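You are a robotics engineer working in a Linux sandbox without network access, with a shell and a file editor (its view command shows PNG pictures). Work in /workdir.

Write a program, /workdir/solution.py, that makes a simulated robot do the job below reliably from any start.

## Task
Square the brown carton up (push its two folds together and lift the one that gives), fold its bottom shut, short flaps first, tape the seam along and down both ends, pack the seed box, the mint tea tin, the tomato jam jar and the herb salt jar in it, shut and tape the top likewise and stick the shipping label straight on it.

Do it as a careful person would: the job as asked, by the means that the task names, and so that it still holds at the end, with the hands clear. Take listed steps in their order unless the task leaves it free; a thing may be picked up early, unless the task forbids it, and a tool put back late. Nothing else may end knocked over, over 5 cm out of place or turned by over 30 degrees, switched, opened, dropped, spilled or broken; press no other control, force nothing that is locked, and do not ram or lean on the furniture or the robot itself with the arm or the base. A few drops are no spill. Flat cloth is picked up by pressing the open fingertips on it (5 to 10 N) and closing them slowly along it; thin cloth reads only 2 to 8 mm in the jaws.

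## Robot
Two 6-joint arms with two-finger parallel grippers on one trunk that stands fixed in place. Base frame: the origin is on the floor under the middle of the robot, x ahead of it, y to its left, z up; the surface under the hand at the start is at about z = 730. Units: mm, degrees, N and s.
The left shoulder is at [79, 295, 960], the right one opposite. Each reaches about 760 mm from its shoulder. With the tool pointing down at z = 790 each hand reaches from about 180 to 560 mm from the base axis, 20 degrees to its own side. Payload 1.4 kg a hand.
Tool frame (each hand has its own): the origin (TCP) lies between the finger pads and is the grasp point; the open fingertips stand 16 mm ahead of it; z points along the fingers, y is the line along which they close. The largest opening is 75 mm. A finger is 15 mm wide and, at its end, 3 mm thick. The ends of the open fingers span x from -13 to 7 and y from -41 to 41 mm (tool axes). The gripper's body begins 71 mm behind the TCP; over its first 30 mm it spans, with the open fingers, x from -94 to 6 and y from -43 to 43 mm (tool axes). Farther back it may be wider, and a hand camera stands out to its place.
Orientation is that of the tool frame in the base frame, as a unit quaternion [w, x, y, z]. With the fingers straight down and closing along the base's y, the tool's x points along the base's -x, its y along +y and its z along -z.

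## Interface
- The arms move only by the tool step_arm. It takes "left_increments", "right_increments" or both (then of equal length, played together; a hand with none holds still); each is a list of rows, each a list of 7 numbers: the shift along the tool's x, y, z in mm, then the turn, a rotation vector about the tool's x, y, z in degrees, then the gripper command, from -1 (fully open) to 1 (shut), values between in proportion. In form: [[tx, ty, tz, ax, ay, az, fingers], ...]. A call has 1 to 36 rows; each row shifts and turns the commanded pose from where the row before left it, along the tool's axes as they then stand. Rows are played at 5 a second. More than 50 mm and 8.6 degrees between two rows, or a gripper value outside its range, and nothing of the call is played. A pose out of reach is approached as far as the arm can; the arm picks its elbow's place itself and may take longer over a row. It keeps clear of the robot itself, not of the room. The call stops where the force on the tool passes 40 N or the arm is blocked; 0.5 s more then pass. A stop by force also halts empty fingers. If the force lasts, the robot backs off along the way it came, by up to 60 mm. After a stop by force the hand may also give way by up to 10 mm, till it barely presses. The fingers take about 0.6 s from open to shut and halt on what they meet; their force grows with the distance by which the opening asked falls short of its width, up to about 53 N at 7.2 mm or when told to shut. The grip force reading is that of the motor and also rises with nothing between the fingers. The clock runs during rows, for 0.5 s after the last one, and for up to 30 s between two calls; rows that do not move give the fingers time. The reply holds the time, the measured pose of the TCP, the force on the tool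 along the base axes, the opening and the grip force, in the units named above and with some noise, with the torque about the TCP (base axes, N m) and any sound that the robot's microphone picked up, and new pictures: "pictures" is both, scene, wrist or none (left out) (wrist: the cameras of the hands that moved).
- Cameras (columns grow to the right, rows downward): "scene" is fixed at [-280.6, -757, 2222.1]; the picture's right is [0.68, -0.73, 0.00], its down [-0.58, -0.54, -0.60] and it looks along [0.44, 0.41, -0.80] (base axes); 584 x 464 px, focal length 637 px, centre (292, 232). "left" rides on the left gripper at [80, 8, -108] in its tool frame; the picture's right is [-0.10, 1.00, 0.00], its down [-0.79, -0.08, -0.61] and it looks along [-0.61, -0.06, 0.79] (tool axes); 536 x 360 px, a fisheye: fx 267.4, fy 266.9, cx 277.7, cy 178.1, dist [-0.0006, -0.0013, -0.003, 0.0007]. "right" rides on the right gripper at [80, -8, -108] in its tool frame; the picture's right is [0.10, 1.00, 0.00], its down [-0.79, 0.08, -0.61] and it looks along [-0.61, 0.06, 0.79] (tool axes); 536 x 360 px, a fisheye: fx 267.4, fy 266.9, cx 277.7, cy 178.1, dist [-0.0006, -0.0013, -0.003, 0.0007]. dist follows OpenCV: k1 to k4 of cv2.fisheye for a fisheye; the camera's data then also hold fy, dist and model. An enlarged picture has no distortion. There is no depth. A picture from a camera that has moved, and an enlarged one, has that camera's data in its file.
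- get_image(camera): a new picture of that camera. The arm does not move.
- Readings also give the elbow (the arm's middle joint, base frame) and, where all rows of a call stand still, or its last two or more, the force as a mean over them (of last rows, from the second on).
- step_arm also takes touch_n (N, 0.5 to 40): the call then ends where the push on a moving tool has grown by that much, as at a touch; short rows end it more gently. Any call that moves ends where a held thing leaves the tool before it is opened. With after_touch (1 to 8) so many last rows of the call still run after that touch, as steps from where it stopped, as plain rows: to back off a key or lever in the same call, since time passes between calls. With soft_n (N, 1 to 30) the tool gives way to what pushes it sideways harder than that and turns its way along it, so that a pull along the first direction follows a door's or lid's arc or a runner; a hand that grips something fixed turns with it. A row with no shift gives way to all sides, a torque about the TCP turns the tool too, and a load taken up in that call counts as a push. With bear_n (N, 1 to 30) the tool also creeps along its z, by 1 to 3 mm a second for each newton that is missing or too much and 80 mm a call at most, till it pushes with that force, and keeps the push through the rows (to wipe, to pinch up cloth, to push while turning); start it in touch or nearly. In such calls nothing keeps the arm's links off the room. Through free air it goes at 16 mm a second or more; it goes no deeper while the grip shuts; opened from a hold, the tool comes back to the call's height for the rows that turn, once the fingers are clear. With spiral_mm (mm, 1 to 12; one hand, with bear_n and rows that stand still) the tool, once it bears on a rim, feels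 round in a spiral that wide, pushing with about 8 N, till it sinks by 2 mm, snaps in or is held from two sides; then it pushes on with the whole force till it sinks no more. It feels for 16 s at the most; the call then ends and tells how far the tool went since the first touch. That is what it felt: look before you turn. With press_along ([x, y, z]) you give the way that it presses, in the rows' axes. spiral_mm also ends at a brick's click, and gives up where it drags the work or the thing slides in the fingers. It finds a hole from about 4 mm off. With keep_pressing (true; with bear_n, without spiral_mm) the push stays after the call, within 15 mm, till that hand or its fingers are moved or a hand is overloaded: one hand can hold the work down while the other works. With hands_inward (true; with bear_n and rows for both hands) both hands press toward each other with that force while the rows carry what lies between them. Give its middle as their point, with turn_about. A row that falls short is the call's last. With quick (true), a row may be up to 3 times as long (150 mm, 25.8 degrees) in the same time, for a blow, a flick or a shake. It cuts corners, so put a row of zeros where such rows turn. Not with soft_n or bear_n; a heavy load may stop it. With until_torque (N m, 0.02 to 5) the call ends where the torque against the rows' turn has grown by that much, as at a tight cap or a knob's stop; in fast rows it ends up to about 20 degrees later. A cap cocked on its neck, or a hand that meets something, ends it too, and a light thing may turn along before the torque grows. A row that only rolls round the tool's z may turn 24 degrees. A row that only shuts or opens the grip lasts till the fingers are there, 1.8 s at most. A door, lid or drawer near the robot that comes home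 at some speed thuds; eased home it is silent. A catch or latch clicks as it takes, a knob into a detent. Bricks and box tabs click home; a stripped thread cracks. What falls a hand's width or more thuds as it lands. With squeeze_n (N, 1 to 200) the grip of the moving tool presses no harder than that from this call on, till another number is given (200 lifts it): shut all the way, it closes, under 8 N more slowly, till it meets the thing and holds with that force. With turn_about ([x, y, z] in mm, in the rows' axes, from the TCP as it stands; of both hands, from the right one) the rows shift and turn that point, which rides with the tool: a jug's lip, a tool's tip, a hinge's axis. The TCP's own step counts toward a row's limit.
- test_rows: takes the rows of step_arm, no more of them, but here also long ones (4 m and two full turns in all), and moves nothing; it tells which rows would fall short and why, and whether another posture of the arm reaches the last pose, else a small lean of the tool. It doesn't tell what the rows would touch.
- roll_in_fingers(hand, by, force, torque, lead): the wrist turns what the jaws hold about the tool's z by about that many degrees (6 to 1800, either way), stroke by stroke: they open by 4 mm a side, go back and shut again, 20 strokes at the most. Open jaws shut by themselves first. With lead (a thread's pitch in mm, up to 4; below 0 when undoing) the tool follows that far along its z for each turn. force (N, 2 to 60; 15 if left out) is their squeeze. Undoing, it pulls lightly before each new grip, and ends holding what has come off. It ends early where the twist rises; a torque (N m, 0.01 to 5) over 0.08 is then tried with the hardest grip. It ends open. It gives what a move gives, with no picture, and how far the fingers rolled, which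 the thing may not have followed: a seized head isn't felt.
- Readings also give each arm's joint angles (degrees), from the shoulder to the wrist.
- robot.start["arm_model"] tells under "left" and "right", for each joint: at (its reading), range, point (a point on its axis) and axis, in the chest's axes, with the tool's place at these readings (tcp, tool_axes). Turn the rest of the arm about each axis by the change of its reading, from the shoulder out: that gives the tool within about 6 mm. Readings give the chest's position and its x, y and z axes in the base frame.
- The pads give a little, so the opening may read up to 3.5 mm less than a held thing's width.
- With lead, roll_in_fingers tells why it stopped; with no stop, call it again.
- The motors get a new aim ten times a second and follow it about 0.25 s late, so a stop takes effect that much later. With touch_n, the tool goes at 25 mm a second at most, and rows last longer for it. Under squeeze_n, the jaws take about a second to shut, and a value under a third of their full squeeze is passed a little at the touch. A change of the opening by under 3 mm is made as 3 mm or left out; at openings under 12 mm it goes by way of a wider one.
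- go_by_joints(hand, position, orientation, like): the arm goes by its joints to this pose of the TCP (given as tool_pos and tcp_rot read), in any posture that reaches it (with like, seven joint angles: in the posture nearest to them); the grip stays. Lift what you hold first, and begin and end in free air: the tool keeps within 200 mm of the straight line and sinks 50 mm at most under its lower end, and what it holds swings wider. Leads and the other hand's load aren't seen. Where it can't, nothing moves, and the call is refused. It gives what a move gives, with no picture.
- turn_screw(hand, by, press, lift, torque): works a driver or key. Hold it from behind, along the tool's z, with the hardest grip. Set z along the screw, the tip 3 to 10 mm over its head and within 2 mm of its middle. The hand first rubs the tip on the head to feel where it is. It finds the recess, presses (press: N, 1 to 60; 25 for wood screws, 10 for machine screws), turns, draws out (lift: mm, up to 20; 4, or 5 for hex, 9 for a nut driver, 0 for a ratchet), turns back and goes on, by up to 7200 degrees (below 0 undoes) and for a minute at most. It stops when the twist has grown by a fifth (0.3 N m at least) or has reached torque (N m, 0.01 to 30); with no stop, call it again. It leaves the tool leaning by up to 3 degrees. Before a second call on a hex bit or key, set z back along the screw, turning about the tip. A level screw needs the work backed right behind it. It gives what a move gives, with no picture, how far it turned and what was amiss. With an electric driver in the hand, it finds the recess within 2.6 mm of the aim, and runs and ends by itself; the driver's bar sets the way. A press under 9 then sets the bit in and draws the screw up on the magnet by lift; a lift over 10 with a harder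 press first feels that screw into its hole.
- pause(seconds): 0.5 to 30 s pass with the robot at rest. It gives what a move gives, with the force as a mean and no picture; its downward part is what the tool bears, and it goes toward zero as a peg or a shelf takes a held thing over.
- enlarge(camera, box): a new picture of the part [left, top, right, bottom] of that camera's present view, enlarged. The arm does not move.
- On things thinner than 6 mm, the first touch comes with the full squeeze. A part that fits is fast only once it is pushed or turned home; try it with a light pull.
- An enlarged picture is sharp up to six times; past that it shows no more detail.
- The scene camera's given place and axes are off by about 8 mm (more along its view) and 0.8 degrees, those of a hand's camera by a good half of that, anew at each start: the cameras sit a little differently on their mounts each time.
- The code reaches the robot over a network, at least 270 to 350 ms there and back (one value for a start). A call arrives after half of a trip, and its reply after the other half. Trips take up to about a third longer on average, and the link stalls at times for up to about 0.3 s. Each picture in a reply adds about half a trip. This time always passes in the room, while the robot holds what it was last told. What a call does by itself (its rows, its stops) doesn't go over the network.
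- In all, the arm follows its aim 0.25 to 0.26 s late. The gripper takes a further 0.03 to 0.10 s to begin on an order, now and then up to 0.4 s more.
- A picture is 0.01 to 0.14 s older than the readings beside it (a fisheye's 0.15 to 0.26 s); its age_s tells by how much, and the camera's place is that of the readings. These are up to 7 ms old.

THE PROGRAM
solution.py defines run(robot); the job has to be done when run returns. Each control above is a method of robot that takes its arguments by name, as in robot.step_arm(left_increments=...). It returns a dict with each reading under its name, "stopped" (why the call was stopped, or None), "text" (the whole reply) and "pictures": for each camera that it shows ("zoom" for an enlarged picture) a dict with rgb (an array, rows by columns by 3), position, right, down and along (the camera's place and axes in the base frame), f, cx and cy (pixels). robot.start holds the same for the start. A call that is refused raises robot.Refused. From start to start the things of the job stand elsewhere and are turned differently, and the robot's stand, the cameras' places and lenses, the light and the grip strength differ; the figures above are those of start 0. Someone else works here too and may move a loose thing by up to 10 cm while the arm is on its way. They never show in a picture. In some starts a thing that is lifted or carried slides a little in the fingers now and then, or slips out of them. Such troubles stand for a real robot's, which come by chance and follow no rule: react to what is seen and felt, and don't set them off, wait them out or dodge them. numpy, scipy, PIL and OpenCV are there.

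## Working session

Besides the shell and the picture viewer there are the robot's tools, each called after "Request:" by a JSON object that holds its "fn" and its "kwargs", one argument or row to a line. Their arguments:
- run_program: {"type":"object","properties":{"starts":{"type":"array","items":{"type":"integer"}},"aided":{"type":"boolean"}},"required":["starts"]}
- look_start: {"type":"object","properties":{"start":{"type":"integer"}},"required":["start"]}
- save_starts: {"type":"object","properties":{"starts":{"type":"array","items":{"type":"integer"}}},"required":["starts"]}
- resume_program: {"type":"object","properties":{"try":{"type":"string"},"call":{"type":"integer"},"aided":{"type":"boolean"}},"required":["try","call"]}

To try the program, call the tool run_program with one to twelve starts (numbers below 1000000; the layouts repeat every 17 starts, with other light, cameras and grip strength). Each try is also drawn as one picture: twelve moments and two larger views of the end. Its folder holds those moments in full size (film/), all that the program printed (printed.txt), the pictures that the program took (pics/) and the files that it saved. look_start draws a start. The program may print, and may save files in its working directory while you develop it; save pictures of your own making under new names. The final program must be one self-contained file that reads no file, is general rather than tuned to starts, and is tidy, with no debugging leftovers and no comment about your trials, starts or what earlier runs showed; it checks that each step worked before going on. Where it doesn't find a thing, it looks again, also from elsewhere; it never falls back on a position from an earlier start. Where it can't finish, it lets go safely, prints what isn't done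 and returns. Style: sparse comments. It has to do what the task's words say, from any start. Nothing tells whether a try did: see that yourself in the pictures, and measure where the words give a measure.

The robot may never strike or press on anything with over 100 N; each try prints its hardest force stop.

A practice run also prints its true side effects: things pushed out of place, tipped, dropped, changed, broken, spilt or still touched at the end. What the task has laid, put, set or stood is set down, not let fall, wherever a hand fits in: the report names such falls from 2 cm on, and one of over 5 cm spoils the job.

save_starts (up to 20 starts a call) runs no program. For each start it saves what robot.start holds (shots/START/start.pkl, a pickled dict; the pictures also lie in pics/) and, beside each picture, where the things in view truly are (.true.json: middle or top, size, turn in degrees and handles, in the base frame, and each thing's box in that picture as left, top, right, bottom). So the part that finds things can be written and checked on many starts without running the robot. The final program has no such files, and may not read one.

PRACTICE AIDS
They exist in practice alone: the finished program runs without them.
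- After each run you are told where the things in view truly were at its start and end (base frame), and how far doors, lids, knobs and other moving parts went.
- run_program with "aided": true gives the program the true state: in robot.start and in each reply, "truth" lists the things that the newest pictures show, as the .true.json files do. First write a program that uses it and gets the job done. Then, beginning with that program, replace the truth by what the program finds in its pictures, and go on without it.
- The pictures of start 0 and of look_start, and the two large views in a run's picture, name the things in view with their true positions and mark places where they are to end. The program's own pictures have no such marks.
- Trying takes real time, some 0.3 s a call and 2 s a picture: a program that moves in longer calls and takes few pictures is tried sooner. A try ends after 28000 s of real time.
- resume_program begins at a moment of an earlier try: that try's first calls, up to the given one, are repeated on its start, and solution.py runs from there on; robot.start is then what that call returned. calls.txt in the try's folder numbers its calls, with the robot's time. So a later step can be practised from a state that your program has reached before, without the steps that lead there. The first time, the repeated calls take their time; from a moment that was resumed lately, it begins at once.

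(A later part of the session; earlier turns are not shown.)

```bash
cd /workdir; cat src/g_plan.py src/i_carton.py
```

```text
# ---------------------------------------------------------------- where to work

AMPLE, ENOUGH = 8.0, 3.0  # degrees from the joints' limits, or half the mm from other things


def footprint(task, place):
    spots = grid(np.linspace(*task.xs, 9), np.linspace(*task.ys, 13), [15])
    return np.c_[apply(frame(*place), spots), np.zeros(len(spots))]


def distance(a, b):
    return np.linalg.norm((np.subtract(a[:3], b[:3])) * (1, 1, 2))


class Planning(Looking):
    top = 0

    def filled_by(self, reach, C, option):
        arm = self.arms[reach.hand]
        return np.vstack([arm.balls(arm.joints_for(aim)[0], reach.opening, reach.carried) for aim in reach.aims(C, option)])

    def ease(self, reach, C, parts=(), floor=-np.inf):
        """How well a hand reaches its aims, with the best of the options, and that option."""
        arm, best = self.arms[reach.hand], (floor, None)
        other = self.filled_by(reach.beside, C, 0) if reach.beside else None
        for option in reach.options:
            least = AMPLE
            for aim in reach.aims(C, option):
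                q, margin = arm.joints_for(aim)
                least = min(least, margin)
                if least > best[0]:
                    balls = arm.balls(q, reach.opening, reach.carried)
                    least = min(least, clearance(balls, [*parts, *BODY]) / 2, spacing(balls, other) / 2 if reach.beside else least)
                if least <= best[0]:
                    break
            best = max(best, (least, option), key=lambda b: b[0])
            if least == AMPLE:
                break
        return best if best[1] is not None else (-np.inf, None)

    def option(self, reach, C):
        return self.ease(reach, C, self.obstacles('carton'))[1]

    def suited(self, task, top, place, parts, floor=-np.inf):
        ground = footprint(task, place)
        least = min(AMPLE, clearance(ground, parts) / 2, ENOUGH + (ground[:, 0].min() + task.overhang - self.edge) / 2)
        for reach in task.reaches:
            if least > floor:
                least = min(least, self.ease(reach, frame(*place, TABLE + top), parts, floor)[0])
        return least

    def place_for(self, task, top, here, parts, stay=True):
        """The nearest place that suits the task well."""
        if stay and self.suited(task, top, here[:3], parts, ENOUGH - 1) >= ENOUGH:
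            return vec(*here[:3])
        best = -np.inf, None
        for place in sorted(grid(range(305, 541, 15), range(-270, 1, 15), task.yaws), key=lambda p: distance(p, here)):
            cost = distance(place, here) / 45
            if AMPLE - cost > best[0]:
                best = max(best, (self.suited(task, top, place, parts, best[0] + cost) - cost, place), key=lambda b: b[0])
        return best[1]

    def sweep(self, task, top, place, parts):
        """Spheres that fill what the carton and the arms take up in a task."""
        C = frame(*place, TABLE + top)
        return np.vstack([footprint(task, place)] + [self.filled_by(r, C, self.ease(r, C, parts)[1]) for r in task.reaches])

    def fixtures(self, task):
        return self.obstacles('carton', *ITEMS, *['gun'] * (task is TAPING))

    def work_room(self):
        """Plan where the carton is to be in each step, as if the items were not there."""
        here, self.plan, balls = self.known['carton'].place, {}, []
        for task, top in ((SQUARING, 0), (STANDING_UP, ON_FLAPS), (TAPING, ON_FLAPS), (TURNING_OVER, ON_FLAPS), (PACKING, ON_BOTTOM), (FOLDING, ON_BOTTOM), (TAPING, ON_BOTTOM)):
            place = self.place_for(task, top, here, self.fixtures(task), task is SQUARING)
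            balls += [self.sweep(task, top, place, self.fixtures(task)), footprint(task, (here + place) / 2)]
            self.plan[id(task), top] = place
            here = planar(frame(*place) @ SQUARED) if task is SQUARING else place
        balls = np.vstack(balls)
        return balls[balls[:, 2] - balls[:, 3] < TABLE + 110]

    def locate(self, shape, guesses, slack, hands=()):
        """Find the carton again; the guesses are the states in which it may be."""
        points = corners_of(shape(guesses[0]))
        self.things['carton'] = shape(guesses[0])
        self.park(*(h for h in SIDE if not len(self.arms[h].carried)), clear_of=points)
        views, spare = self.glance(points), [h for h in ('right', 'left', 'right', 'left') if not len(self.arms[h].carried)]
        for hand in hands:
            views += self.look(hand, points, 1, (300, 420))
        starts = list(guesses)
        while True:
            found = max((fit(shape, g, views, slack) for g in starts), key=lambda f: f.quality * f.points)
            if found.quality > 0.62 and (found.doubt[:3] < (2, 2, 1.5)).all() or not spare:
                break
            views += self.look(spare.pop(0), points, 1, (320, 450))
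            x, y, yaw = guesses[0][:3]
            starts = [found.values] + [np.r_[place, g[3:]] for g in guesses for place in likely_places(
                placed(shape(np.r_[0, 0, 0, g[3:]]), pose(-TABLE * Z)), views, around((x, y), 120, 15), yaw + np.arange(-32, 33, 8), 2)]
        if found.quality < 0.45:
            raise Trouble('the carton is not as it should be')
        self.things['carton'], self.box = shape(found.values), found.values
        return found.values

    def locate_standing(self, place, *flaps, hands=()):
        slack = (20, 20, 8, 5, 12, 12, 12, 12)
        return self.locate(standing(self.top), [np.r_[place[:3], 90, f] for f in flaps], slack, hands)

    def crease_frame(self):
        return frame(*self.box[:3], TABLE + self.top)


# ---------------------------------------------------------------- the carton

class Building(Handling):
    def both(self, aim, steps, **options):
        self.move(**{h: [aim(h, *step) for step in steps] for h in SIDE}, **options)

    def approach(self, aims, opening=0):
        for h in ('right', 'left'):
            self.travel(h, aims[h], opening)

    def locate_lying(self, place, *squares, hands=()):
        found = self.locate(on_side, [np.r_[place[:3], s] for s in squares], (20, 20, 8, 1 if squares == (2,) else 10), hands)
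        return frame(*found[:3])

    def slide_flat(self):
        """Drag the flat carton, with both fingertips pressed on it, to where it can be opened."""
        for _ in range(4):
            goal = self.place_for(SQUARING, 0, self.box, self.obstacles('carton'))
            if distance(goal, self.box) < 8:
                return
            C, D = frame(*self.box[:3]), frame(*goal)
            tilt = {r.hand: self.option(r, blend(C, D, 0.5)) for r in SLIDING}
            way = {h: unit((tip_on_flat(D, h).T - tip_on_flat(C, h).T)[:2, 3]) for h in SIDE}
            aim = lambda h, t, force, drag, up: tip_on_flat(blend(C, D, t), h, force, drag * way[h], up, tilt[h])
            self.approach({h: aim(h, 0, 0, 0, 70) for h in SIDE})
            self.both(aim, [(0, 0, 0, 15)])
            self.both(aim, [(0, 0, 0, 0), (0, 9, 0, 0)], mm=6, hold=2)
            self.both(aim, [(t, 9, 4, 0) for t in (0, 0.25, 0.5, 0.75, 1)], mm=7, hold=2)
            self.both(aim, [(1, 0, 0, 0), (1, 0, 0, 60)], mm=10)
            self.locate_lying(goal, 2)

    def open_up(self, push):
        """Push the folds together, lift the left one till the carton gives, and bend it over till it stays square."""
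        C = frame(*self.box[:3])
        left, right = (lambda *a, h=h: tip_at_fold(C, h, *a) for h in SIDE)
        folds = lambda h, *k: tips_at_folds(C, *k)[h == 'right']
        self.approach({'left': left(124, 75, 8), 'right': right(-283, 75, 8)})
        self.move(left=left(124, 8, 8), right=right(-283, 8, 8), hold=2)
        self.move(left=[left(124, 0, 8), left(124, 0, 8, (0, -6))], right=[right(-283, 0, 8), right(-283, 0, 8, (0, -12))], mm=5, hold=2)
        self.move(left=left(104, 0, 8, (-4, -4)), mm=5, hold=2)
        self.move(left=left(106, 0, 12, (-12, 0)), right=right(-283, 0, 8, (7, -12)), mm=5, hold=2)
        self.move(left=[left(106, 20, 18, (-10, 0.5)), left(104, 45, 33, (-10, 0))], mm=5, deg=3, hold=1)
        for force in range(28, 50, 4):
            self.move(left=left(104, 45, 33, (-force, -0.11 * force)), right=right(-283, 0, 8, (0.7 * force, -12)), mm=5, hold=3)
            if self.force('left') @ C[:3, 1] > push:
                break
        self.both(folds, OPENING[:-1], mm=6, deg=3, hold=2)
        if np.linalg.norm(self.tip('left') - self.tip('right')) < 368:
            self.both(folds, OPENING[-1:] + OVERFOLD, mm=8, deg=3)
            self.rest(12)
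            self.both(folds, UNFOLD, mm=8, deg=3)
            self.move(left=left(150, 120, 36), right=right(-230, 200, 10))
        else:
            self.both(folds, OPENING[2::-1], mm=8, deg=3)
            self.move(left=[left(106, 4, 15), left(126, 4, 15), left(126, 75, 15)], right=[right(-283, 2, 8), right(-290, 4, 8), right(-290, 75, 8)], mm=10)

    def square_up(self):
        for push in (26, 29, 29, 31):
            self.slide_flat()
            try:
                self.open_up(push)
            except Trouble as trouble:
                print(f'opening the carton: {trouble}')
                self.rise(*SIDE, by=90)
            self.locate_lying(planar(frame(*self.box[:3]) @ SQUARED), 90, 2, hands=['right'])
            if self.box[3] > 70:
                return
        raise Trouble('the carton does not stay square')

    def stand_up(self):
        """Lift the tube by its upper bottom flap and stand it on its top flaps."""
        start, parts = frame(*self.box[:3]), self.obstacles('carton')
        place = self.place_for(STANDING_UP, ON_FLAPS, self.box, parts, False)
        end = frame(*place)
        whole = lambda _, slant: TAKING_UP.aims(start, slant) + [raising_grip(start, end, *k, slant) for k in RAISING[4:] + LOWERING]
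        slant = self.option(TAKING_UP._replace(aims=whole), None)
        grip = lambda *k, back=0: raising_grip(start, end, *k, slant, back)
        self.park('right')
        self.travel('left', raising_entry(start, slant, 75), 75)
        self.jaws('left', 75, hold=0, squeeze_n=200)
        self.move(left=raising_entry(start, slant), mm=15, hold=2)
        self.move(left=grip(*RAISING[0]), mm=7, hold=3, openings={'left': (60, 45, 30, 15, 0)})
        self.move(left=[grip(*k) for k in RAISING[1:-1]], mm=18, hold=1)
        self.move(left=grip(*RAISING[-1]), mm=8, hold=2)
        self.jaws('left', 24)
        self.move(left=[grip(*k) for k in LOWERING], mm=10, hold=1)
        self.jaws('left', 45)
        self.move(left=grip(90, 1, 80, 20, back=65), mm=15)
        self.top = ON_FLAPS
        self.locate_standing(place, OPEN, hands=['left'])

    def true_up(self):
        """Pull the standing tube square by its long flaps."""
        for beyond_square in (14, 22, 32):
            if abs(self.box[3] - 90) < 3:
                return
            C, square = self.crease_frame(), self.box[3]
            tilt = {h: self.option(TRUING[h], C) for h in SIDE}
            pinch = lambda h, angle, back: truing_pinch(C, h, angle, tilt[h], back)
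            most = 90 + beyond_square if square < 90 else 88
            self.approach({h: pinch(h, square, 50) for h in SIDE}, 30)
            self.both(pinch, [(square, 0)], mm=15, hold=1)
            self.play({h: [arm.cmd] * 5 for h, arm in self.arms.items()}, {h: (15, 0) for h in SIDE})
            self.both(pinch, [(a, 0) for a in np.linspace(square, most, 4)], mm=5, hold=10)
            self.both(pinch, [(92, 0)], mm=5, hold=1)
            self.play({h: [arm.cmd] * 3 for h, arm in self.arms.items()}, {h: [30] for h in SIDE})
            self.both(pinch, [(92, 50)], mm=15)
            self.locate_standing(self.box, OPEN, hands=['right'])

    def fold_short(self):
        C, most = self.crease_frame(), 115 if self.top == ON_FLAPS else 105
        turn = {h: self.option(SHORT_FLAPS[h], C) for h in SIDE}
        push = lambda h, angle, force: short_push(C, h, angle, turn[h], force)
        self.approach({h: shifted(push(h, -20, 0).T, 35 * Z) for h in SIDE}, 40)
        self.both(push, [(-18, 0)], mm=15, hold=1)
        self.both(push, [(0, 0), (15, 2), (30, 3), (45, 3), (60, 3), (75, 3), (90, 3), (most, 3)], mm=10, hold=2)
        self.both(push, [(80, 0), (50, 0), (25, 0)], mm=12)
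        self.rise(*SIDE, by=40)
        self.locate_standing(self.box, BEGUN, OPEN, hands=['left'])

    def fold_long(self):
        """While the right hand holds the short flaps down, the left folds the back flap; then the front flap."""
        C = self.crease_frame()
        tilt = self.option(PINCHING, C)
        pinch = lambda angle, back=0, up=0: back_pinch(C, angle, tilt, back, up)
        self.travel('right', iron(C, 110), 0)
        self.travel('left', pinch(-4, 55), 18)
        self.move(left=pinch(-4), right=iron(C, 55), mm=15, hold=1)
        self.jaws('left', 0, squeeze_n=200)
        self.move(left=pinch(0), right=iron(C, -8), mm=10, hold=2)
        self.move(left=[pinch(a) for a in (10, 20, 30, 45)], mm=8, deg=5, hold=1)
        self.move(right=[iron(C, 40), iron(C, 85)], mm=15)
        self.move(left=[pinch(a) for a in (55, 65, 77)], right=[iron(C, 85), back_press(C, 70), back_press(C, 50)], mm=15, deg=5, hold=1)
        self.move(right=back_press(C, 13), mm=8, hold=2)
        self.jaws('left', 14)
        self.move(left=pinch(77, 50), mm=15)
        self.move(right=[back_press(C, CARD), back_press(C, CARD, (-3, 0, -24))], left=[pinch(77, 55, 25), shifted(pinch(40, 55, 55).T, C[:3, :3] @ (-60, 0, 0))], openings={'left': [44]})
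        self.move(left=[front_hook(C, -10, 60, y=120), front_hook(C, -10, 50)])
        self.move(left=front_hook(C, -10), mm=12, hold=2)
        pushes = ((0, 0, 0), (10, 6, 3), (20, 6, 3), (30, 4, 5), (45, 4, 5), (60, 2, 6), (75, 2, 6), (90, 0, 12), (90, 0, 22))
        self.move(left=[front_hook(C, a, 0, (along, 0, -down)) for a, along, down in pushes], mm=8, hold=3)
        self.move(right=back_press(C, 75), left=[front_hook(C, 90), front_hook(C, 90, 75)], mm=10)
        self.locate_standing(self.box, TENT, BEGUN)

    def fold_shut(self):
        for _ in range(5):
            if min(self.box[4], self.box[6]) > 35:
                return
            if self.top == ON_FLAPS and max(self.box[4:]) < 20:
                self.true_up()
            self.settle(FOLDING, self.box[4:])
            if min(self.box[5], self.box[7]) < 45:
                self.fold_short()
            else:
                self.fold_long()
        raise Trouble('the flaps do not stay folded')

    def hold_sides(self, C, x, z, turns):
        aim = lambda h, *k: side_grip(C, h, x, z, turns[h], *k)
        self.approach({h: aim(h, 32) for h in SIDE})
        self.both(aim, [(0,)], mm=10, hold=1)
        self.both(aim, [(0, 11)], mm=10, hold=2)

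    def settle(self, task, *flaps):
        """Move the standing carton, between two fingertips, to a place that suits the task."""
        for _ in range(3):
            goal = self.place_for(task, self.top, self.box, self.obstacles('carton', *self.packed, *['gun'] * (task is TAPING)))
            if distance(goal, self.box) < 8:
                return
            C, D = self.crease_frame(), frame(*goal, TABLE + self.top)
            first, last = ({h: self.option(CARRYING[h], F) for h in SIDE} for F in (C, D))
            lift = 0 if self.packed else 10
            aim = lambda h, t, up, *k: side_grip(blend(C, D, t), h, 0, up - 34, first[h] + t * (last[h] - first[h]), *k)
            self.hold_sides(C, 0, -34, first)
            self.both(aim, [(t, lift, 0, 11) for t in (0, 0.33, 0.67, 1)] + [(1, 0, 0, 11)], mm=10, deg=5, hold=2)
            self.both(aim, [(1, 0, 0), (1, 5, 32)], mm=10)
            for name in self.packed:
                self.things[name] = placed(self.things[name], D @ inv(C))
            self.locate_standing(goal, *flaps)

    def turn_over(self):
        """Two quarter turns: lifted off centre between two fingertips, the carton swings round by its weight."""
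        self.settle(TURNING_OVER, SHUT)
        C = self.crease_frame()
        turns = {h: self.option(TURNING[h], C) for h in SIDE}
        aim = lambda h, x, z, *k: side_grip(C, h, x, z, turns[h], *k)
        self.hold_sides(C, *PIVOTS[0][0], turns)
        for path, then in zip(PIVOTS, ([(*PIVOTS[1][0], 20), (*PIVOTS[1][0], 0)], [(0, -20, 45)])):
            self.both(aim, [(*path[0], 0, 11)], mm=10, hold=2)
            self.both(aim, [(*p, 0, 11) for p in path[1:-1]], mm=10, hold=3)
            self.both(aim, [(*path[-1], 0, 11)], mm=10, hold=2)
            self.both(aim, [(*path[-1], 0), (*path[-1], 22)] + then, mm=10, hold=1)
        self.top = ON_BOTTOM
        self.locate_standing(self.box, OPEN, hands=['right'])
```

```bash
cd /workdir; cat src/j_tape.py src/k_job.py dev/wrap.py; cat dev/rep.py dev/d.sh; nproc; free -g
```

```text
# ---------------------------------------------------------------- tape

GUN_WEIGHT, GUN_CENTRE, HANDLE = 4.5, vec(10, 0, 29), 22


def gun_grip(tilt):
    """The grip for moving the gun about on the table, with the camera towards the handle's end."""
    return pose((-70, -17, 27), pointing(0, tilt))


def gun_reach(grip_of, options, *frames):
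    return Reach('right', lambda _, o: [shifted(G @ grip_of(o), up * Z) for G in frames for up in (0, 80)], options, 50)


class Taping(Building):
    def take_gun(self, grip):
        """Grip the gun where it lies; False if it is not where it was taken to be."""
        G = frame(*self.known['gun'].place)
        self.travel('right', shifted(G @ grip, 85 * Z), 60, hold=2)
        old, self.heard = self.known['gun'].place, []
        G = self.find_again('gun', self.glance(corners_of(self.things['gun']), ['right']), 'right')
        if distance(self.known['gun'].place, old) > 20:
            return False
        self.move(right=[shifted(G @ grip, 40 * Z), G @ grip], mm=15, hold=2)
        self.jaws('right', 45, 35, 27, 20, 10, 0, squeeze_n=200)
        self.check_grip('right', HANDLE)
        del self.things['gun']
        self.grip = grip
        self.right.load, self.right.carried = [(GUN_WEIGHT * Z, apply(inv(grip), GUN_CENTRE))], balls_at(inv(grip), GUN_BALLS)
        return True

    def lay_gun(self, place):
        T = frame(*place) @ self.grip
        self.move(right=shifted(T, 12 * Z), mm=15, hold=1)
        self.move(right=T, mm=5, hold=1)
        self.check_grip('right', HANDLE)
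        self.right.release()
        self.move(right=T, hold=1)
        self.jaws('right', 55)
        self.note('gun', Seen(GUN, vec(*place), 1))
        self.move(right=shifted(T, 85 * Z), mm=18)

    def shift_gun(self, place):
        G, goal = frame(*self.known['gun'].place), frame(*place)
        grip = gun_grip(self.ease(gun_reach(gun_grip, (0, 12, 24, 34), G, goal), None, self.obstacles('gun'))[1])
        if self.take_gun(grip):
            self.move(right=shifted(self.right.now(), 15 * Z), mm=8)
            self.lay_gun(place)

    def ready_place(self):
        """Where the gun has to lie to be taken with the camera towards its roller, as taping needs."""
        here, parts, best = self.known['gun'].place, self.obstacles('gun'), (-np.inf, None)
        G = frame(*here)
        places = [planar(shifted(G @ frame(-20, 0, wrap(yaw - here[2]), 0) @ pose(20 * X), (dx, dy, 0)))
                  for dx, dy, yaw in grid(range(-150, 91, 30), range(-60, 121, 30), range(0, 81, 8))]
        for place in [here] + sorted(places, key=lambda p: distance(p, here)):
            cost, F = distance(place, here) / 80 + 3 * (place is not here), frame(*place)
            least = min(AMPLE, clearance(balls_at(F, GUN_BALLS), parts) / 3, (place[0] - self.edge - 75) / 3, (place[1] - self.gun_home[1] + 45) / 3)
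            for reach in (gun_reach(lambda _: GUN_GRIP, [0], F), gun_reach(gun_grip, (0, 12, 24, 34), F))[:1 + (place is not here)]:
                if least - cost > best[0]:
                    least = min(least, self.ease(reach, None, parts, best[0] + cost)[0])
            best = max(best, (least - cost, place), key=lambda b: b[0])
        return best[1]

    def gun_lost(self):
        place = apply(self.right.now() @ inv(self.grip), GUN_CENTRE)
        self.right.release()
        self.jaws('right', 60, hold=1)
        self.rise('right', by=max(TABLE + 150 - self.tip('right')[2], 20))
        self.seek('gun', self.look('right', around(place, 150, 50) + 20 * Z, 2, (300, 420)), True)

    def with_gun(self, action):
        """Repeat the action until it reports success, picking the gun up again if it falls."""
        for _ in range(6):
            try:
                if action():
                    return
            except Slipped as slip:
                print(f'tape gun: {slip}')
                self.gun_lost()
        raise Trouble('the tape gun could not be handled')

    def fetch_gun(self):
        place = self.ready_place()
        if distance(place, self.known['gun'].place) > 1:
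            return self.shift_gun(place)
        if self.take_gun(GUN_GRIP):
            self.gun_rest = self.known['gun'].place
            self.move(right=shifted(self.right.now(), 50 * Z), mm=12)
            self.travel('right', roller_at(self.crease_frame(), -185, -35, 115), hold=3, speed=0.7)
            self.check_grip('right', HANDLE)
            self.check_gun()
            return True

    def check_gun(self):
        """Measure how the gun sits in the hand."""
        held = self.right.now() @ inv(GUN_GRIP)
        offset = lambda v: pose(GUN_GRIP[:3, 3]) @ pose(v[:3], spin(v[3:])) @ pose(-GUN_GRIP[:3, 3])
        points = corners_of(placed(GUN, held))
        found = fit(lambda v: placed(GUN, held @ offset(v)), np.zeros(6), self.glance(points, ['left']), (5, 3, 5, 2, 4, 2), (20, 10, 5), 6)
        self.measured = found

    def return_gun(self):
        if len(self.right.carried):
            self.travel('right', shifted(frame(*self.gun_rest) @ self.grip, 50 * Z), speed=0.7)
            self.lay_gun(self.gun_rest)
        return True

    def gun_back_home(self):
        off = np.subtract(self.known['gun'].place, self.gun_home)
        if np.linalg.norm(off[:2]) < 20 and abs(wrap(off[2])) < 10:
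            return True
        self.shift_gun(self.gun_home)
        self.find_again('gun', self.glance(corners_of(self.things['gun']), ['right']), 'right')

    def lay_tape(self):
        """One strip, up the right end, along the seam and down the left end; True if it ran through uncut."""
        C = self.crease_frame()
        tilt, way = self.option(BRIDGING, C), self.option(PINNING, C)
        roller = lambda y, z, slope, along=0, down=0: roller_at(C, y, z, slope, (along, -down), self.grip)
        height = lambda: self.tip('right', apply(inv(self.grip), ROLLER))[2]
        self.travel('left', bridge(C, 75, tilt), 60)
        self.move(left=bridge(C, 25, tilt), mm=8)
        self.move(left=[bridge(C, 10, tilt, 10), bridge(C, 0, tilt, 21)], mm=6, hold=2, openings={'left': [40]})
        self.move(right=roller(-150, -55, 120), mm=15, deg=4, hold=1)
        self.move(right=[roller(-130.5, -55, 120), roller(-130.5, -55, 120, 6)], mm=5, hold=2)
        self.heard = []
        self.move(right=roller(-130.5, -5, 115, 5), mm=8, deg=4)
        self.move(right=[roller(-118.5 - 12 * cos(a), 12 * sin(a), 115 - a / 6, 5 * cos(a), 8 * sin(a)) for a in (0, 20, 45, 70, 90)], mm=4, deg=4, hold=2)
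        self.move(right=[roller(y, 12, 85, 0, 9) for y in (-100, -70, -30)], mm=6, deg=3, hold=2)
        self.move(left=bridge(C, 45, tilt), mm=12)
        self.move(left=corner_pin(C, 40, way), openings={'left': [0]})
        self.move(left=corner_pin(C, 2, way), mm=10, hold=1)
        self.move(left=corner_pin(C, 2, way, 14), mm=8, hold=1)
        self.move(right=[roller(40, 12, 70, 2, 8), roller(100, 12, 39, 3, 5)], mm=10, deg=4, hold=2)
        level = height()
        for y in range(110, 153, 6):
            self.move(right=roller(y, 12, 39, 3, 5), mm=5, hold=2)
            if height() < level - 5:
                break
        self.move(right=roller(130, -8, 39, -4, 3), mm=5, hold=2)
        self.move(right=roller(130, -45, 39, -5, 3), mm=5)
        whole, self.heard = any('rip' in s for s in self.heard) and not any('snap' in s for s in self.heard), []
        self.move(right=roller(130, -58, 39, -5, 3), mm=5, hold=2)
        self.move(right=roller(130, -58, 54, -5, 3), mm=5, deg=4, hold=2)
        self.move(right=[roller(162, -50, 54), roller(162, 40, 75)], mm=15, deg=4)
        self.move(right=roller(-190, 45, 110), left=[corner_pin(C, 30, way), corner_pin(C, 70, way)])
        return whole

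    def tape(self):
        self.settle(TAPING, TENT)
        self.park('left')
        for _ in range(3):
            self.with_gun(self.fetch_gun)
            whole = self.lay_tape()
            self.with_gun(self.return_gun)
            self.locate_standing(self.box, SHUT, TENT)
            if whole and min(self.box[4], self.box[6]) > 80:
                return
        raise Trouble('the tape does not hold')


# ---------------------------------------------------------------- the label, and the whole job

LABEL_ARC = ((18, 55), (9, 35), (3, 15), (0, 2))


def label_press(F, x, up, force=0):
    return touch(F, (x, 0, up), pointing(0, 50), vec(7, 0, 16), (0, 0, -force))


def label_pin(F, up, azimuth, force=0):
    return touch(F, (42, 0, up), pointing(azimuth, 20), vec(7, 0, 16), (0, 0, -force))


class Job(Taping):
    def __init__(self, robot):
        super().__init__(robot)
        self.packed = {}

    def get_ready(self):
        self.survey()
        self.box, self.gun_home = np.r_[self.known['carton'].place, 2], self.known['gun'].place
        self.clear_room()

    def stick_label(self):
        C = self.crease_frame()
        seat = lambda _, o: [label_pinch(label_seat(C, o[0]), o[1], *k) for k in ((18, 90), (0, 2), (-45, 30))] + [label_press(label_seat(C, o[0]), x, 0, 8) for x in (-45, 25)]
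        side, tilt = self.option(Reach('left', seat, list(itertools.product((-1, 1), (63, 68, 58))), 10), C)
        self.travel('left', label_pinch(frame(*self.known['label'].place, TABLE + 75), tilt, -60, 60), 30, hold=2)
        views = [self.view('left')]
        found = fit(at(LABEL), self.known['label'].place, views, (15, 15, 12), (18, 8, 3), 6, 'dark')
        F, P = frame(*found.values, TABLE + 75), label_seat(C, side)
        self.move(left=label_pinch(F, tilt, -35, 5), hold=1)
        self.move(left=label_pinch(F, tilt), mm=8, hold=2)
        self.jaws('left', 0, hold=4, squeeze_n=200)
        self.move(left=label_pinch(F, tilt, 0, 40), mm=5)
        self.move(left=label_pinch(F, tilt, 0, 125), mm=10)
        self.move(left=label_pinch(P, tilt, 18, 100), hold=3)
        self.move(left=[label_pinch(P, tilt, *k) for k in LABEL_ARC], mm=4, hold=2)
        azimuth = self.option(Reach('right', lambda _, a: [label_pin(P, 50, a), label_pin(P, 0, a, 8)], (120, 90, 150, 60)), C)
        self.travel('right', label_pin(P, 50, azimuth), 0)
        self.move(right=[label_pin(P, 0, azimuth), label_pin(P, 0, azimuth, 10)], mm=8, hold=1)
        self.move(left=label_pinch(P, tilt, 0, 7), hold=3, openings={'left': [10]})
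        self.move(left=label_pinch(P, tilt, -25, 8), mm=4, hold=1)
        self.move(left=label_pinch(P, tilt, -45, 40), mm=8)
        self.move(right=label_pin(P, 70, azimuth), mm=12)
        self.park('right')
        self.move(left=label_press(P, -48, 25), openings={'left': [50]})
        for x in (-48, -20, 10, 45):
            self.move(left=[label_press(P, x, 12), label_press(P, x, 0), label_press(P, x, 0, 8), label_press(P, x, 0), label_press(P, x, 12)], mm=6)
        self.rise('left')

    def let_go(self):
        self.park(*SIDE)

    def steps(self):
        return [
            ('find the things and make room', self.get_ready),
            ('square the carton up', self.square_up),
            ('stand it bottom up', self.stand_up),
            ('fold the bottom shut', self.fold_shut),
            ('tape the bottom', self.tape),
            ('turn the carton upright', self.turn_over),
            ('pack the items', lambda: (self.settle(PACKING, OPEN), self.pack())),
            ('fold the top shut', lambda: (self.locate_standing(self.box, OPEN, hands=['right']), self.fold_shut())),
            ('tape the top', self.tape),
            ('put the tape gun back', lambda: self.with_gun(self.gun_back_home)),
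            ('stick the label on', self.stick_label),
        ]


def run(robot):
    job = Job(robot)
    steps = job.steps()
    try:
        while steps:
            steps[0][1]()
            del steps[0]
    except (Trouble, robot.Refused) as trouble:
        print(f'Stopped: {trouble}. Not done: {", ".join(what for what, _ in steps)}.')
    job.let_go()

# ---- development wrapper
import pickle, time, sys, copy, traceback, io, glob
np.set_printoptions(precision=1, suppress=True, linewidth=200)
DBG = None
def dbg(*a):
    global DBG
    DBG = DBG or open('dbg.txt', 'w')
    print(*a, file=DBG, flush=True)
def I(v): return '(' + ','.join('%.0f' % x for x in np.ravel(v)) + ')'
class Log:
    def __init__(s, robot):
        s.r, s.start, s.Refused, s.L, s.truth, s.clock = robot, robot.start, robot.Refused, [], {}, 0
        s.note(robot.start)
    def note(s, r):
        s.clock = r.get('clock', s.clock)
        for t in r.get('truth', []): s.truth[t['name']] = {**t, 'n': len(s.L)}
    def __getattr__(s, n):
        def f(**k):
            r = getattr(s.r, n)(**k); s.L.append((n, k, r)); s.note(r); return r
        return f
class Pk(pickle.Pickler):
    def persistent_id(s, o):
        if isinstance(o, Part): return ('Part', o.outline, o.z0, o.z1, o.colour, o.T)
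        if isinstance(o, Seen): return ('Seen', *o)
class Un(pickle.Unpickler):
    def persistent_load(s, p): return globals()[p[0]](*p[1:])
def state_of(j):
    d = {k: v for k, v in j.__dict__.items() if k not in ('robot', 'arms', 'left', 'right', 'blank', 'scene', 'reply', 'plan', 'measured', 'log') and not callable(v)}
    d['_arms'] = {h: dict(a.__dict__) for h, a in j.arms.items()}; d['_clock'] = j.reply['clock']; d['_scene'] = j.scene.T
    b = io.BytesIO(); Pk(b).dump(d); return b.getvalue()
def restore(j, b):
    d = Un(io.BytesIO(b)).load()
    for h, a in d.pop('_arms').items(): j.arms[h].__dict__.update(a)
    j.scene.T = d.pop('_scene'); j.__dict__.update(d)
def carton_truth(T):
    try:
        f, b, l = (T['brown carton' + n] for n in ('', ' back wall', ' left wall'))
        return I((vec(*f['centre']) + b['centre']) / 2) + ' front' + I(f['centre']) + ' yaw%.0f sq%.0f ' % (f['yaw'] + 90, l['now']) + I([t['now'] for n, t in sorted(T.items()) if 'flap' in n])
    except Exception as e: return repr(e)
def instrument(j, g, shots=()):
    def where():
        return '<'.join(f'{f.name}:{f.lineno}' for f in traceback.extract_stack()[::-1] if f.filename.endswith('solution.py') and f.name not in ('play', 'move', 'both', 'where', 'wrapped', 'jaws', 'run', 'develop', '<lambda>', 'after_play', 'steps'))[:60]
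    def hook(name, after):
        f = getattr(j, name)
        def wrapped(*a, **k):
            try: r = f(*a, **k)
            except Trouble as t:
                if name == 'play': dbg('!!', t); after_play(None, a, k)
                raise
            after(r, a, k); return r
        setattr(j, name, wrapped)
    def after_play(r, a, k):
        w = where(); t = j.reply['text']; extra = ' '.join(l[:90] for l in t.splitlines() if 'heard' in l or 'short by' in l)
        dbg(f'  {len(g.L)} t{g.clock:.0f} {w}', *[f'{h[0].upper()}{I(j.tip(h))} f{I(j.force(h))} w{j.width(h):.0f}' for h in a[0]], extra)
        if any(w.startswith(s + ':') for s in shots) and 'carton' in j.things:
            j.overview(corners_of(j.things['carton'])); dbg('      pic', len(g.L), carton_truth(g.truth))
    def after_note(r, a, k):
        t = g.truth.get({'gun': 'red tape gun', 'label': 'shipping label', 'carton': 'brown carton'}.get(a[0], a[0]))
        dbg('NOTE', a[0], I(a[1].place), '%.2f' % a[1].score, t and f"true {I(t['centre'])} {t['yaw'] + 90:.0f}")
    hook('play', after_play); hook('note', after_note)
    hook('locate', lambda r, a, k: dbg('BOX', I(r), 'true', carton_truth(g.truth)))
    hook('place_for', lambda r, a, k: dbg('place_for', I(r)) if 'work_room' not in where() else 0)
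    hook('option', lambda r, a, k: dbg('option', a[0].hand, r))
    hook('take_stock', lambda r, a, k: dbg('STOCK edge', j.edge, r))
    hook('transfer', lambda r, a, k: dbg('TRANSFER', r, a[0], a[1].hand, 'ease%.1f' % a[1].ease, a[1].tilt, I(a[1].pick), I(a[1].put)))
    if hasattr(j, 'check_gun'): hook('check_gun', lambda r, a, k: dbg('GUN', getattr(j, 'measured', r)))
    global fit, calibrate
    fit0, cal0 = fit, calibrate
    def fit(*a, **k):
        r = fit0(*a, **k)
        if 'locate' in where()[:24]: dbg('    fit', I(r.values), 'q%.2f n%d' % (r.quality, r.points), r.doubt, len(a[2]))
        return r
    def calibrate(*a):
        r = cal0(*a); dbg('CAL', r[:3], *[x.errors for x in a[0]]); return r
def develop(robot, FROM=None, stop=None, shots=(), steps=None):
    g = Log(robot); snaps, first, t0 = [], 0, time.time()
    if FROM:
        start0 = pickle.load(open(f'/workdir/runs/{FROM}/start.pkl', 'rb')); real = g.start; g.start = start0; j = Job(g)
        old = pickle.load(open(f'/workdir/runs/{FROM}/snaps.pkl', 'rb'))
        first, _, _, b = min(old, key=lambda s: abs(s[2] - real['clock'])); restore(j, b); j.take(real)
    else:
        j = Job(g); start0 = robot.start
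    pickle.dump(start0, open('start.pkl', 'wb'))
    instrument(j, g, shots)
    try:
        for k, (what, step) in list(enumerate(steps(j) if steps else j.steps()))[first:stop]:
            call = max([i + 1 for i, c in enumerate(g.L) if c[0] == 'step_arm'], default=0)
            snaps.append((k, call, j.reply['clock'], state_of(j))); dbg('=====', k, what, 'call', call)
            print(k, what[:14], f'c{call} t{g.clock:.0f}', end=' | ')
            step()
        snaps.append((k + 1, len(g.L), j.reply['clock'], state_of(j))); print('END')
    except Exception:
        dbg(traceback.format_exc()); print(traceback.format_exc()[-420:])
    try:
        j.let_go()
    finally:
        pickle.dump(snaps, open('snaps.pkl', 'wb')); pickle.dump((g.start, g.L), open('log.pkl', 'wb')); print(f't{g.clock:.0f} real {time.time() - t0:.0f}')
# offline access to a run: job(run, step) restores a snapshot; at(j, L, n) takes call n
__name__='x'
exec(open('/workdir/dev/off.py').read()); exec(open('/workdir/dev/wrap.py').read())
def job(run,step):
    r=R_(); r.start=pickle.load(open(f'/workdir/runs/{run}/start.pkl','rb')); j=Job(r); L=pickle.load(open(f'/workdir/runs/{run}/log.pkl','rb'))[1]
    restore(j,[s for s in pickle.load(open(f'/workdir/runs/{run}/snaps.pkl','rb')) if s[0]==step][0][3]); return j,L
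def goto(j,L,n):
    for name,k,rep in L[:n]:
        if name=='step_arm':
            j.take(rep)
            for h in SIDE:
                if h+'_increments' in k: j.arms[h].opening=(1-k[h+'_increments'][-1][6])*37.5
def views_at(j,L,*ns):
    V=[]
    for n in ns:
        goto(j,L,n); (c,p),=L[n-1][2]['pictures'].items(); V.append(j.view('scene' if c=='zoom' else c,p))
    return V
# d.sh RUN FROM_STEP [TO_STEP] [grep -v pattern]
sed -n "/^===== $2 /,/^===== ${3:-99} /p" /workdir/runs/$1/dbg.txt | grep -v "travel:${4:+\|$4}" | sed -E 's/<[a-z_]+:[0-9]*//g; s/<[a-z_]*//g; s/ hand out of reach, approached as far as the arm can//; s/ front\([-0-9,]*\)//' | cut -c1-${W:-150}
2
               total        used        free      shared  buff/cache   available
Mem:               3           0           3           0           0           3
Swap:              0           0           0
```

```bash
cd /workdir; cat src/h_items.py; ls runs | tail -8
```

```text
# ---------------------------------------------------------------- the items

UNDER = block((0, 1500), (-1000, 1000), (600, TABLE - 9))
FLOOR = TABLE + 2 * CARD
HOLDS = [(tilt, depth) for depth in (16, 10) for tilt in (0, 10, -10, 22, -20, 35, -28, 45, 53)]
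SLOTS = {SEED: ((8,), (0, 8, -8)), JAM: ((0,), (-74, -80)), TIN: ((0,), (74, 78)), SALT: ((-16,), (0, 8, -8))}
Transfer = namedtuple('Transfer', 'ease hand tilt z pick put level', defaults=[None] * 6)


def size_of(parts):
    return np.ptp(corners_of(parts), axis=0)


def bearing_of(hand, place):
    return np.degrees(np.arctan2(place[1] - 300 * SIDE[hand], place[0] - 60))


def grip_azimuths(parts, yaw):
    """The directions in which the hand may lean with its jaws across the thing's narrow side."""
    length, width, _ = size_of(parts)
    if len(parts[0].outline) > 4 and abs(parts[0].T[2, 2]) > 0.9:
        return list(range(0, 360, 15))
    return [yaw + turn for turn in (0, 180) * int(width < length + 3) + (90, 270) * int(length < width + 3)]


def grips(hand, spot, z, tilt, lifts):
    """Poses over the spot (x, y, azimuth); high up the tool leans outwards, as the wrist must."""
    across = rot(Z, bearing_of(hand, spot)) @ Y
    return [pose((*spot[:2], z + up), rot(across, -max(up - 90, 0) / 7) @ pointing(spot[2], tilt)) for up in lifts]


def lifts_over(level):
    return (0, 20, 45, 75) + (110, 150, 190) * (level > TABLE)


def reaching(hand, C, x, y, azimuth, z, tilt, lifts):
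    return grips(hand, planar(C @ frame(x, y, azimuth)), z, tilt, lifts)


PACKING = Task([
    Reach('right', lambda C, _: [T for k in ((76, -90, FLOOR + 48, -28), (-76, 90, FLOOR + 48, -28), (0, 90, FLOOR + 20, 0)) for T in reaching('right', C, 0, *k, (0, 75, 190))], (0,), 60),
    *(Reach(h, lambda C, azimuth, h=h: reaching(h, C, -20, 195, azimuth, TABLE + 45, 0, (0, 75)), (0, 45, -45), 75) for h in SIDE), *CARRYING.values(),
], (0, -8, 8), ys=(-119, 255))


class Handling(Planning):
    def free_spots(self, name, taken=EMPTY):
        """Places on bare table with room for an item and for the fingers around it."""
        return [s for s in self.vacant(self.ground, name, 62) if not len(taken) or spacing(np.array([(*s[:2], TABLE + 30, 58)]), taken) > 0]

    def picks(self, name, hand, place, plan, floor=-np.inf):
        shape = self.known[name].parts
        azimuths = sorted(grip_azimuths(shape, place[2]), key=lambda a: abs(wrap(a - bearing_of(hand, place))))
        reach = Reach(hand, lambda _, spot: grips(hand, spot, TABLE + plan.z, plan.tilt, (0, 35, 75)),
                      [(*place[:2], a) for a in azimuths], min(size_of(shape)[:2].min() + 20, 75))
        return self.ease(reach, None, self.obstacles(name) + [UNDER], floor)

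    def puts(self, name, hand, spots, level):
        """For each way to hold the item, the best of the spots to set it down on."""
        size, plans = size_of(self.known[name].parts), []
        for k, (tilt, depth) in enumerate(HOLDS):
            z = max(size[2] - depth, 20)
            reach = Reach(hand, lambda _, spot: grips(hand, spot, level + z, tilt, lifts_over(level)), spots, size[:2].min() + 7)
            easy, put = self.ease(reach, None, self.obstacles(name) + [UNDER], max([p.ease - 3 for p in plans], default=-np.inf) if level > TABLE else 0)
            if put is not None:
                plans.append(Transfer(easy - 0.04 * k, hand, tilt, z, None, put, level))
        return sorted(plans, key=lambda plan: -plan.ease)

    def with_pick(self, name, plans):
        best = Transfer(-np.inf)
        for plan in plans:
            if plan.ease > best.ease:
                easy, pick = self.picks(name, plan.hand, self.known[name].place, plan, best.ease)
                best = best if pick is None else plan._replace(ease=min(easy, plan.ease), pick=pick)
        return best

    def find_again(self, name, views, hand):
        """Find a thing at its known place, near it, or else anywhere."""
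        old = self.known[name]
        seen = examine(old.parts, old.place, views)
        if seen.score < 0.42:
            views = views + self.look(hand, around(old.place, 120, 40) + 30 * Z, 2, (260, 380))
            seen = max(examine(old.parts, old.place, views), self.search(name, views, around(old.place, 150), True), key=lambda s: s.score)
        return self.note(name, seen) if seen.score > 0.4 else self.seek(name, views, True)

    def transfer(self, name, plan):
        """Carry an item as planned; False if it is not where the plan took it to be."""
        hand, arm, old = plan.hand, self.arms[plan.hand], self.known[name]
        size, width = size_of(old.parts), size_of(old.parts)[:2].min()
        self.park(OTHER[hand])
        self.travel(hand, grips(hand, plan.pick, TABLE + plan.z, plan.tilt, [75])[0], min(width + 20, 75), hold=2)
        self.find_again(name, [self.view(hand)], hand)
        seen = self.known[name]
        azimuth = min(grip_azimuths(seen.parts, seen.place[2]), key=lambda a: abs(wrap(a - plan.pick[2])))
        if seen.parts is not old.parts or distance((*seen.place[:2], wrap(azimuth - plan.pick[2])), (*plan.pick[:2], 0)) > 20:
            return False
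        pick = grips(hand, (*seen.place[:2], azimuth), TABLE + plan.z, plan.tilt, (0, 40, 75))
        if gap(arm.now(), pick[-1])[0] > 30:
            self.travel(hand, pick[-1])
        put = grips(hand, plan.put, plan.level + plan.z, plan.tilt, lifts_over(plan.level))
        self.move(**{hand: pick[1::-1]}, mm=14, hold=2)
        self.jaws(hand, 0, hold=4, squeeze_n=30)
        middle = apply(inv(pick[0]), corners_of(self.things.pop(name)).mean(0))
        try:
            self.check_grip(hand, width)
            arm.carried = np.array([(*middle, size.max() / 2 + 5)])
            self.move(**{hand: pick[-1]}, mm=15)
            self.travel(hand, put[-1], hold=1, speed=0.8)
            self.check_grip(hand, width)
            self.move(**{hand: put[:0:-1]}, mm=15, hold=1)
            self.move(**{hand: put[0]}, mm=6, hold=2)
        except Trouble:
            self.known[name] = seen._replace(place=vec(*self.tip(hand)[:2], 0), score=0)
            self.jaws(hand, width + 7, hold=2)
            arm.release()
            self.rise(hand, by=max(put[-1][2, 3] - self.tip(hand, 0 * Z)[2], 0))
            raise
        self.jaws(hand, width + 7)
        arm.release()
        self.known[name] = seen._replace(place=vec(*plan.put[:2], seen.place[2] + plan.put[2] - azimuth))
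        self.things[name] = placed(seen.parts, frame(*self.known[name].place, plan.level))
        self.move(**{hand: put[1:]}, mm=18)
        return True

    def check_grip(self, hand, width):
        if abs(self.width(hand) + 1 - width) > 6:
            raise Slipped(f'the jaws read {self.width(hand)} mm')

    def draw_near(self, name):
        """Drag an item that is too far off to be gripped, with a fingertip on its top."""
        seen, parts, ways = self.known[name], self.obstacles(name), []
        top = vec(*seen.place[:2], TABLE + size_of(seen.parts)[2])

        def stroke(toward, turn, tilt, roll, short):
            R, back = pointing(toward, tilt, roll), rot(Z, toward + turn) @ -X
            return [touch(pose(), top + short * rot(Z, toward) @ -X + way * back + up * Z, R, TIP, drag * back - force * Z)
                    for way, up, force, drag in ((0, 55, 0, 0), (0, 0, 0, 0), (0, 0, 6, 0), (80, 0, 6, 3), (80, 0, 0, 0), (80, 55, 0, 0))]

        for hand, turn in itertools.product(SIDE, (0, 20, -20, 40, -40)):
            toward = bearing_of(hand, top)
            options = list(itertools.product([toward], [turn], (45, 55, 65), (90, -90), (0, 10)))
            easy, option = self.ease(Reach(hand, lambda _, o: stroke(*o), options), None, parts)
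            lane = np.array([(*apply(frame(*top[:2], toward + turn), (-way, 0, 15)), 38) for way in (40, 80)])
            ways.append((min(easy, clearance(lane, parts) / 2) - abs(turn) / 40, hand, option))
        _, hand, option = max(ways)
        aims = stroke(*option)
        self.park(OTHER[hand])
        self.travel(hand, aims[0], 0)
        self.move(**{hand: aims[1:3]}, mm=8, hold=2)
        self.move(**{hand: aims[3:]}, mm=7)
        self.note(name, seen._replace(place=vec(*apply(aims[3].T, TIP)[:2], seen.place[2])))
        self.jaws(hand, 75, hold=0)
        self.find_again(name, self.look(hand, around(self.known[name].place, 60, 30) + 20 * Z), hand)

    def bring(self, name, choose):
        """Make the transfers that choose() plans until it plans none."""
        for _ in range(10):
            if self.known[name].score == 0:
                self.recover(name)
            plan = choose()
            if plan is None:
                return
            try:
                if plan.pick is None or plan.ease < -1:
                    self.draw_near(name)
                elif self.transfer(name, plan) and plan.level > TABLE:
                    self.packed[name] = plan
            except Trouble as trouble:
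                print(f'{name}: {trouble}')
        raise Trouble(f'the {name} could not be moved')

    def recover(self, name):
        """Find an item that fell."""
        place = self.known[name].place
        self.seek(name, self.look('left' if place[1] > 0 else 'right', around(place, 120, 40) + 20 * Z, 2), True)

    def clear_room(self):
        taken = self.work_room()

        def choose():
            if clearance(taken, self.things[name]) > 10:
                return None
            near = sorted(self.free_spots(name, taken), key=lambda s: np.linalg.norm(s[:2] - self.known[name].place[:2]))
            spots = [(*s[:2], bearing_of('left', s) + turn) for s in near[:40:2] for turn in (0, 50, -50)]
            return self.with_pick(name, self.puts(name, 'left', spots, TABLE))

        for name in sorted(ITEMS, key=lambda n: -self.known[n].place[1]):
            self.bring(name, choose)

    def hand_over(self, name, packing):
        """The left hand's transfer to a spot from which the right hand can pack the item."""
        offset, spots = grip_azimuths(self.known[name].parts, 0)[0], []
        for s in sorted(self.free_spots(name), key=lambda s: np.hypot(s[0] - 60, s[1] + 300) + 0.3 * np.hypot(s[0] - 60, s[1] - 300))[:60]:
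            for azimuth in bearing_of('left', s) + vec(0, 45, -45):
                if len(spots) < 24 and self.picks(name, 'right', (*s[:2], azimuth - offset), packing, 5)[1]:
                    spots.append((*s[:2], azimuth))
        return self.with_pick(name, self.puts(name, 'left', spots, TABLE))

    def shove(self, name):
        """Push the packed item against the back wall with the shut fingers."""
        plan, across = self.packed[name], self.crease_frame()[:3, 0]
        down = lambda x, *lifts: [shifted(T, x * across) for T in grips('right', plan.put, FLOOR + 26, plan.tilt, lifts)]
        self.move(right=down(-36, 150, 110, 75, 40), openings={'right': [0]})
        self.move(right=down(-36, 0), mm=12, hold=1)
        self.move(right=down(17, 0), mm=8, hold=2)
        self.move(right=down(-8, 0, 75, 110, 150, 190))
        self.things[name] = placed(self.things[name], pose(44 * across))

    def pack(self):
        def choose():
            if name in self.packed:
                return None
            spots = [(*s[:2], self.box[2] + side + turn) for s in apply(frame(*self.box[:3]), grid(*SLOTS[name])) for side in (90, -90) for turn in (0, 10, -10)]
            plans = self.puts(name, 'right', spots, FLOOR)
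            direct = self.with_pick(name, plans)
            return direct if direct.ease > min(plans[0].ease - 0.7, ENOUGH) else self.hand_over(name, plans[0])

        for name in SLOTS:
            self.bring(name, choose)
            if name == SEED:
                self.shove(name)


060_start4
060_start6
061_start15
061_start4
061_start7
062_start15
062_start4
062_start7
```

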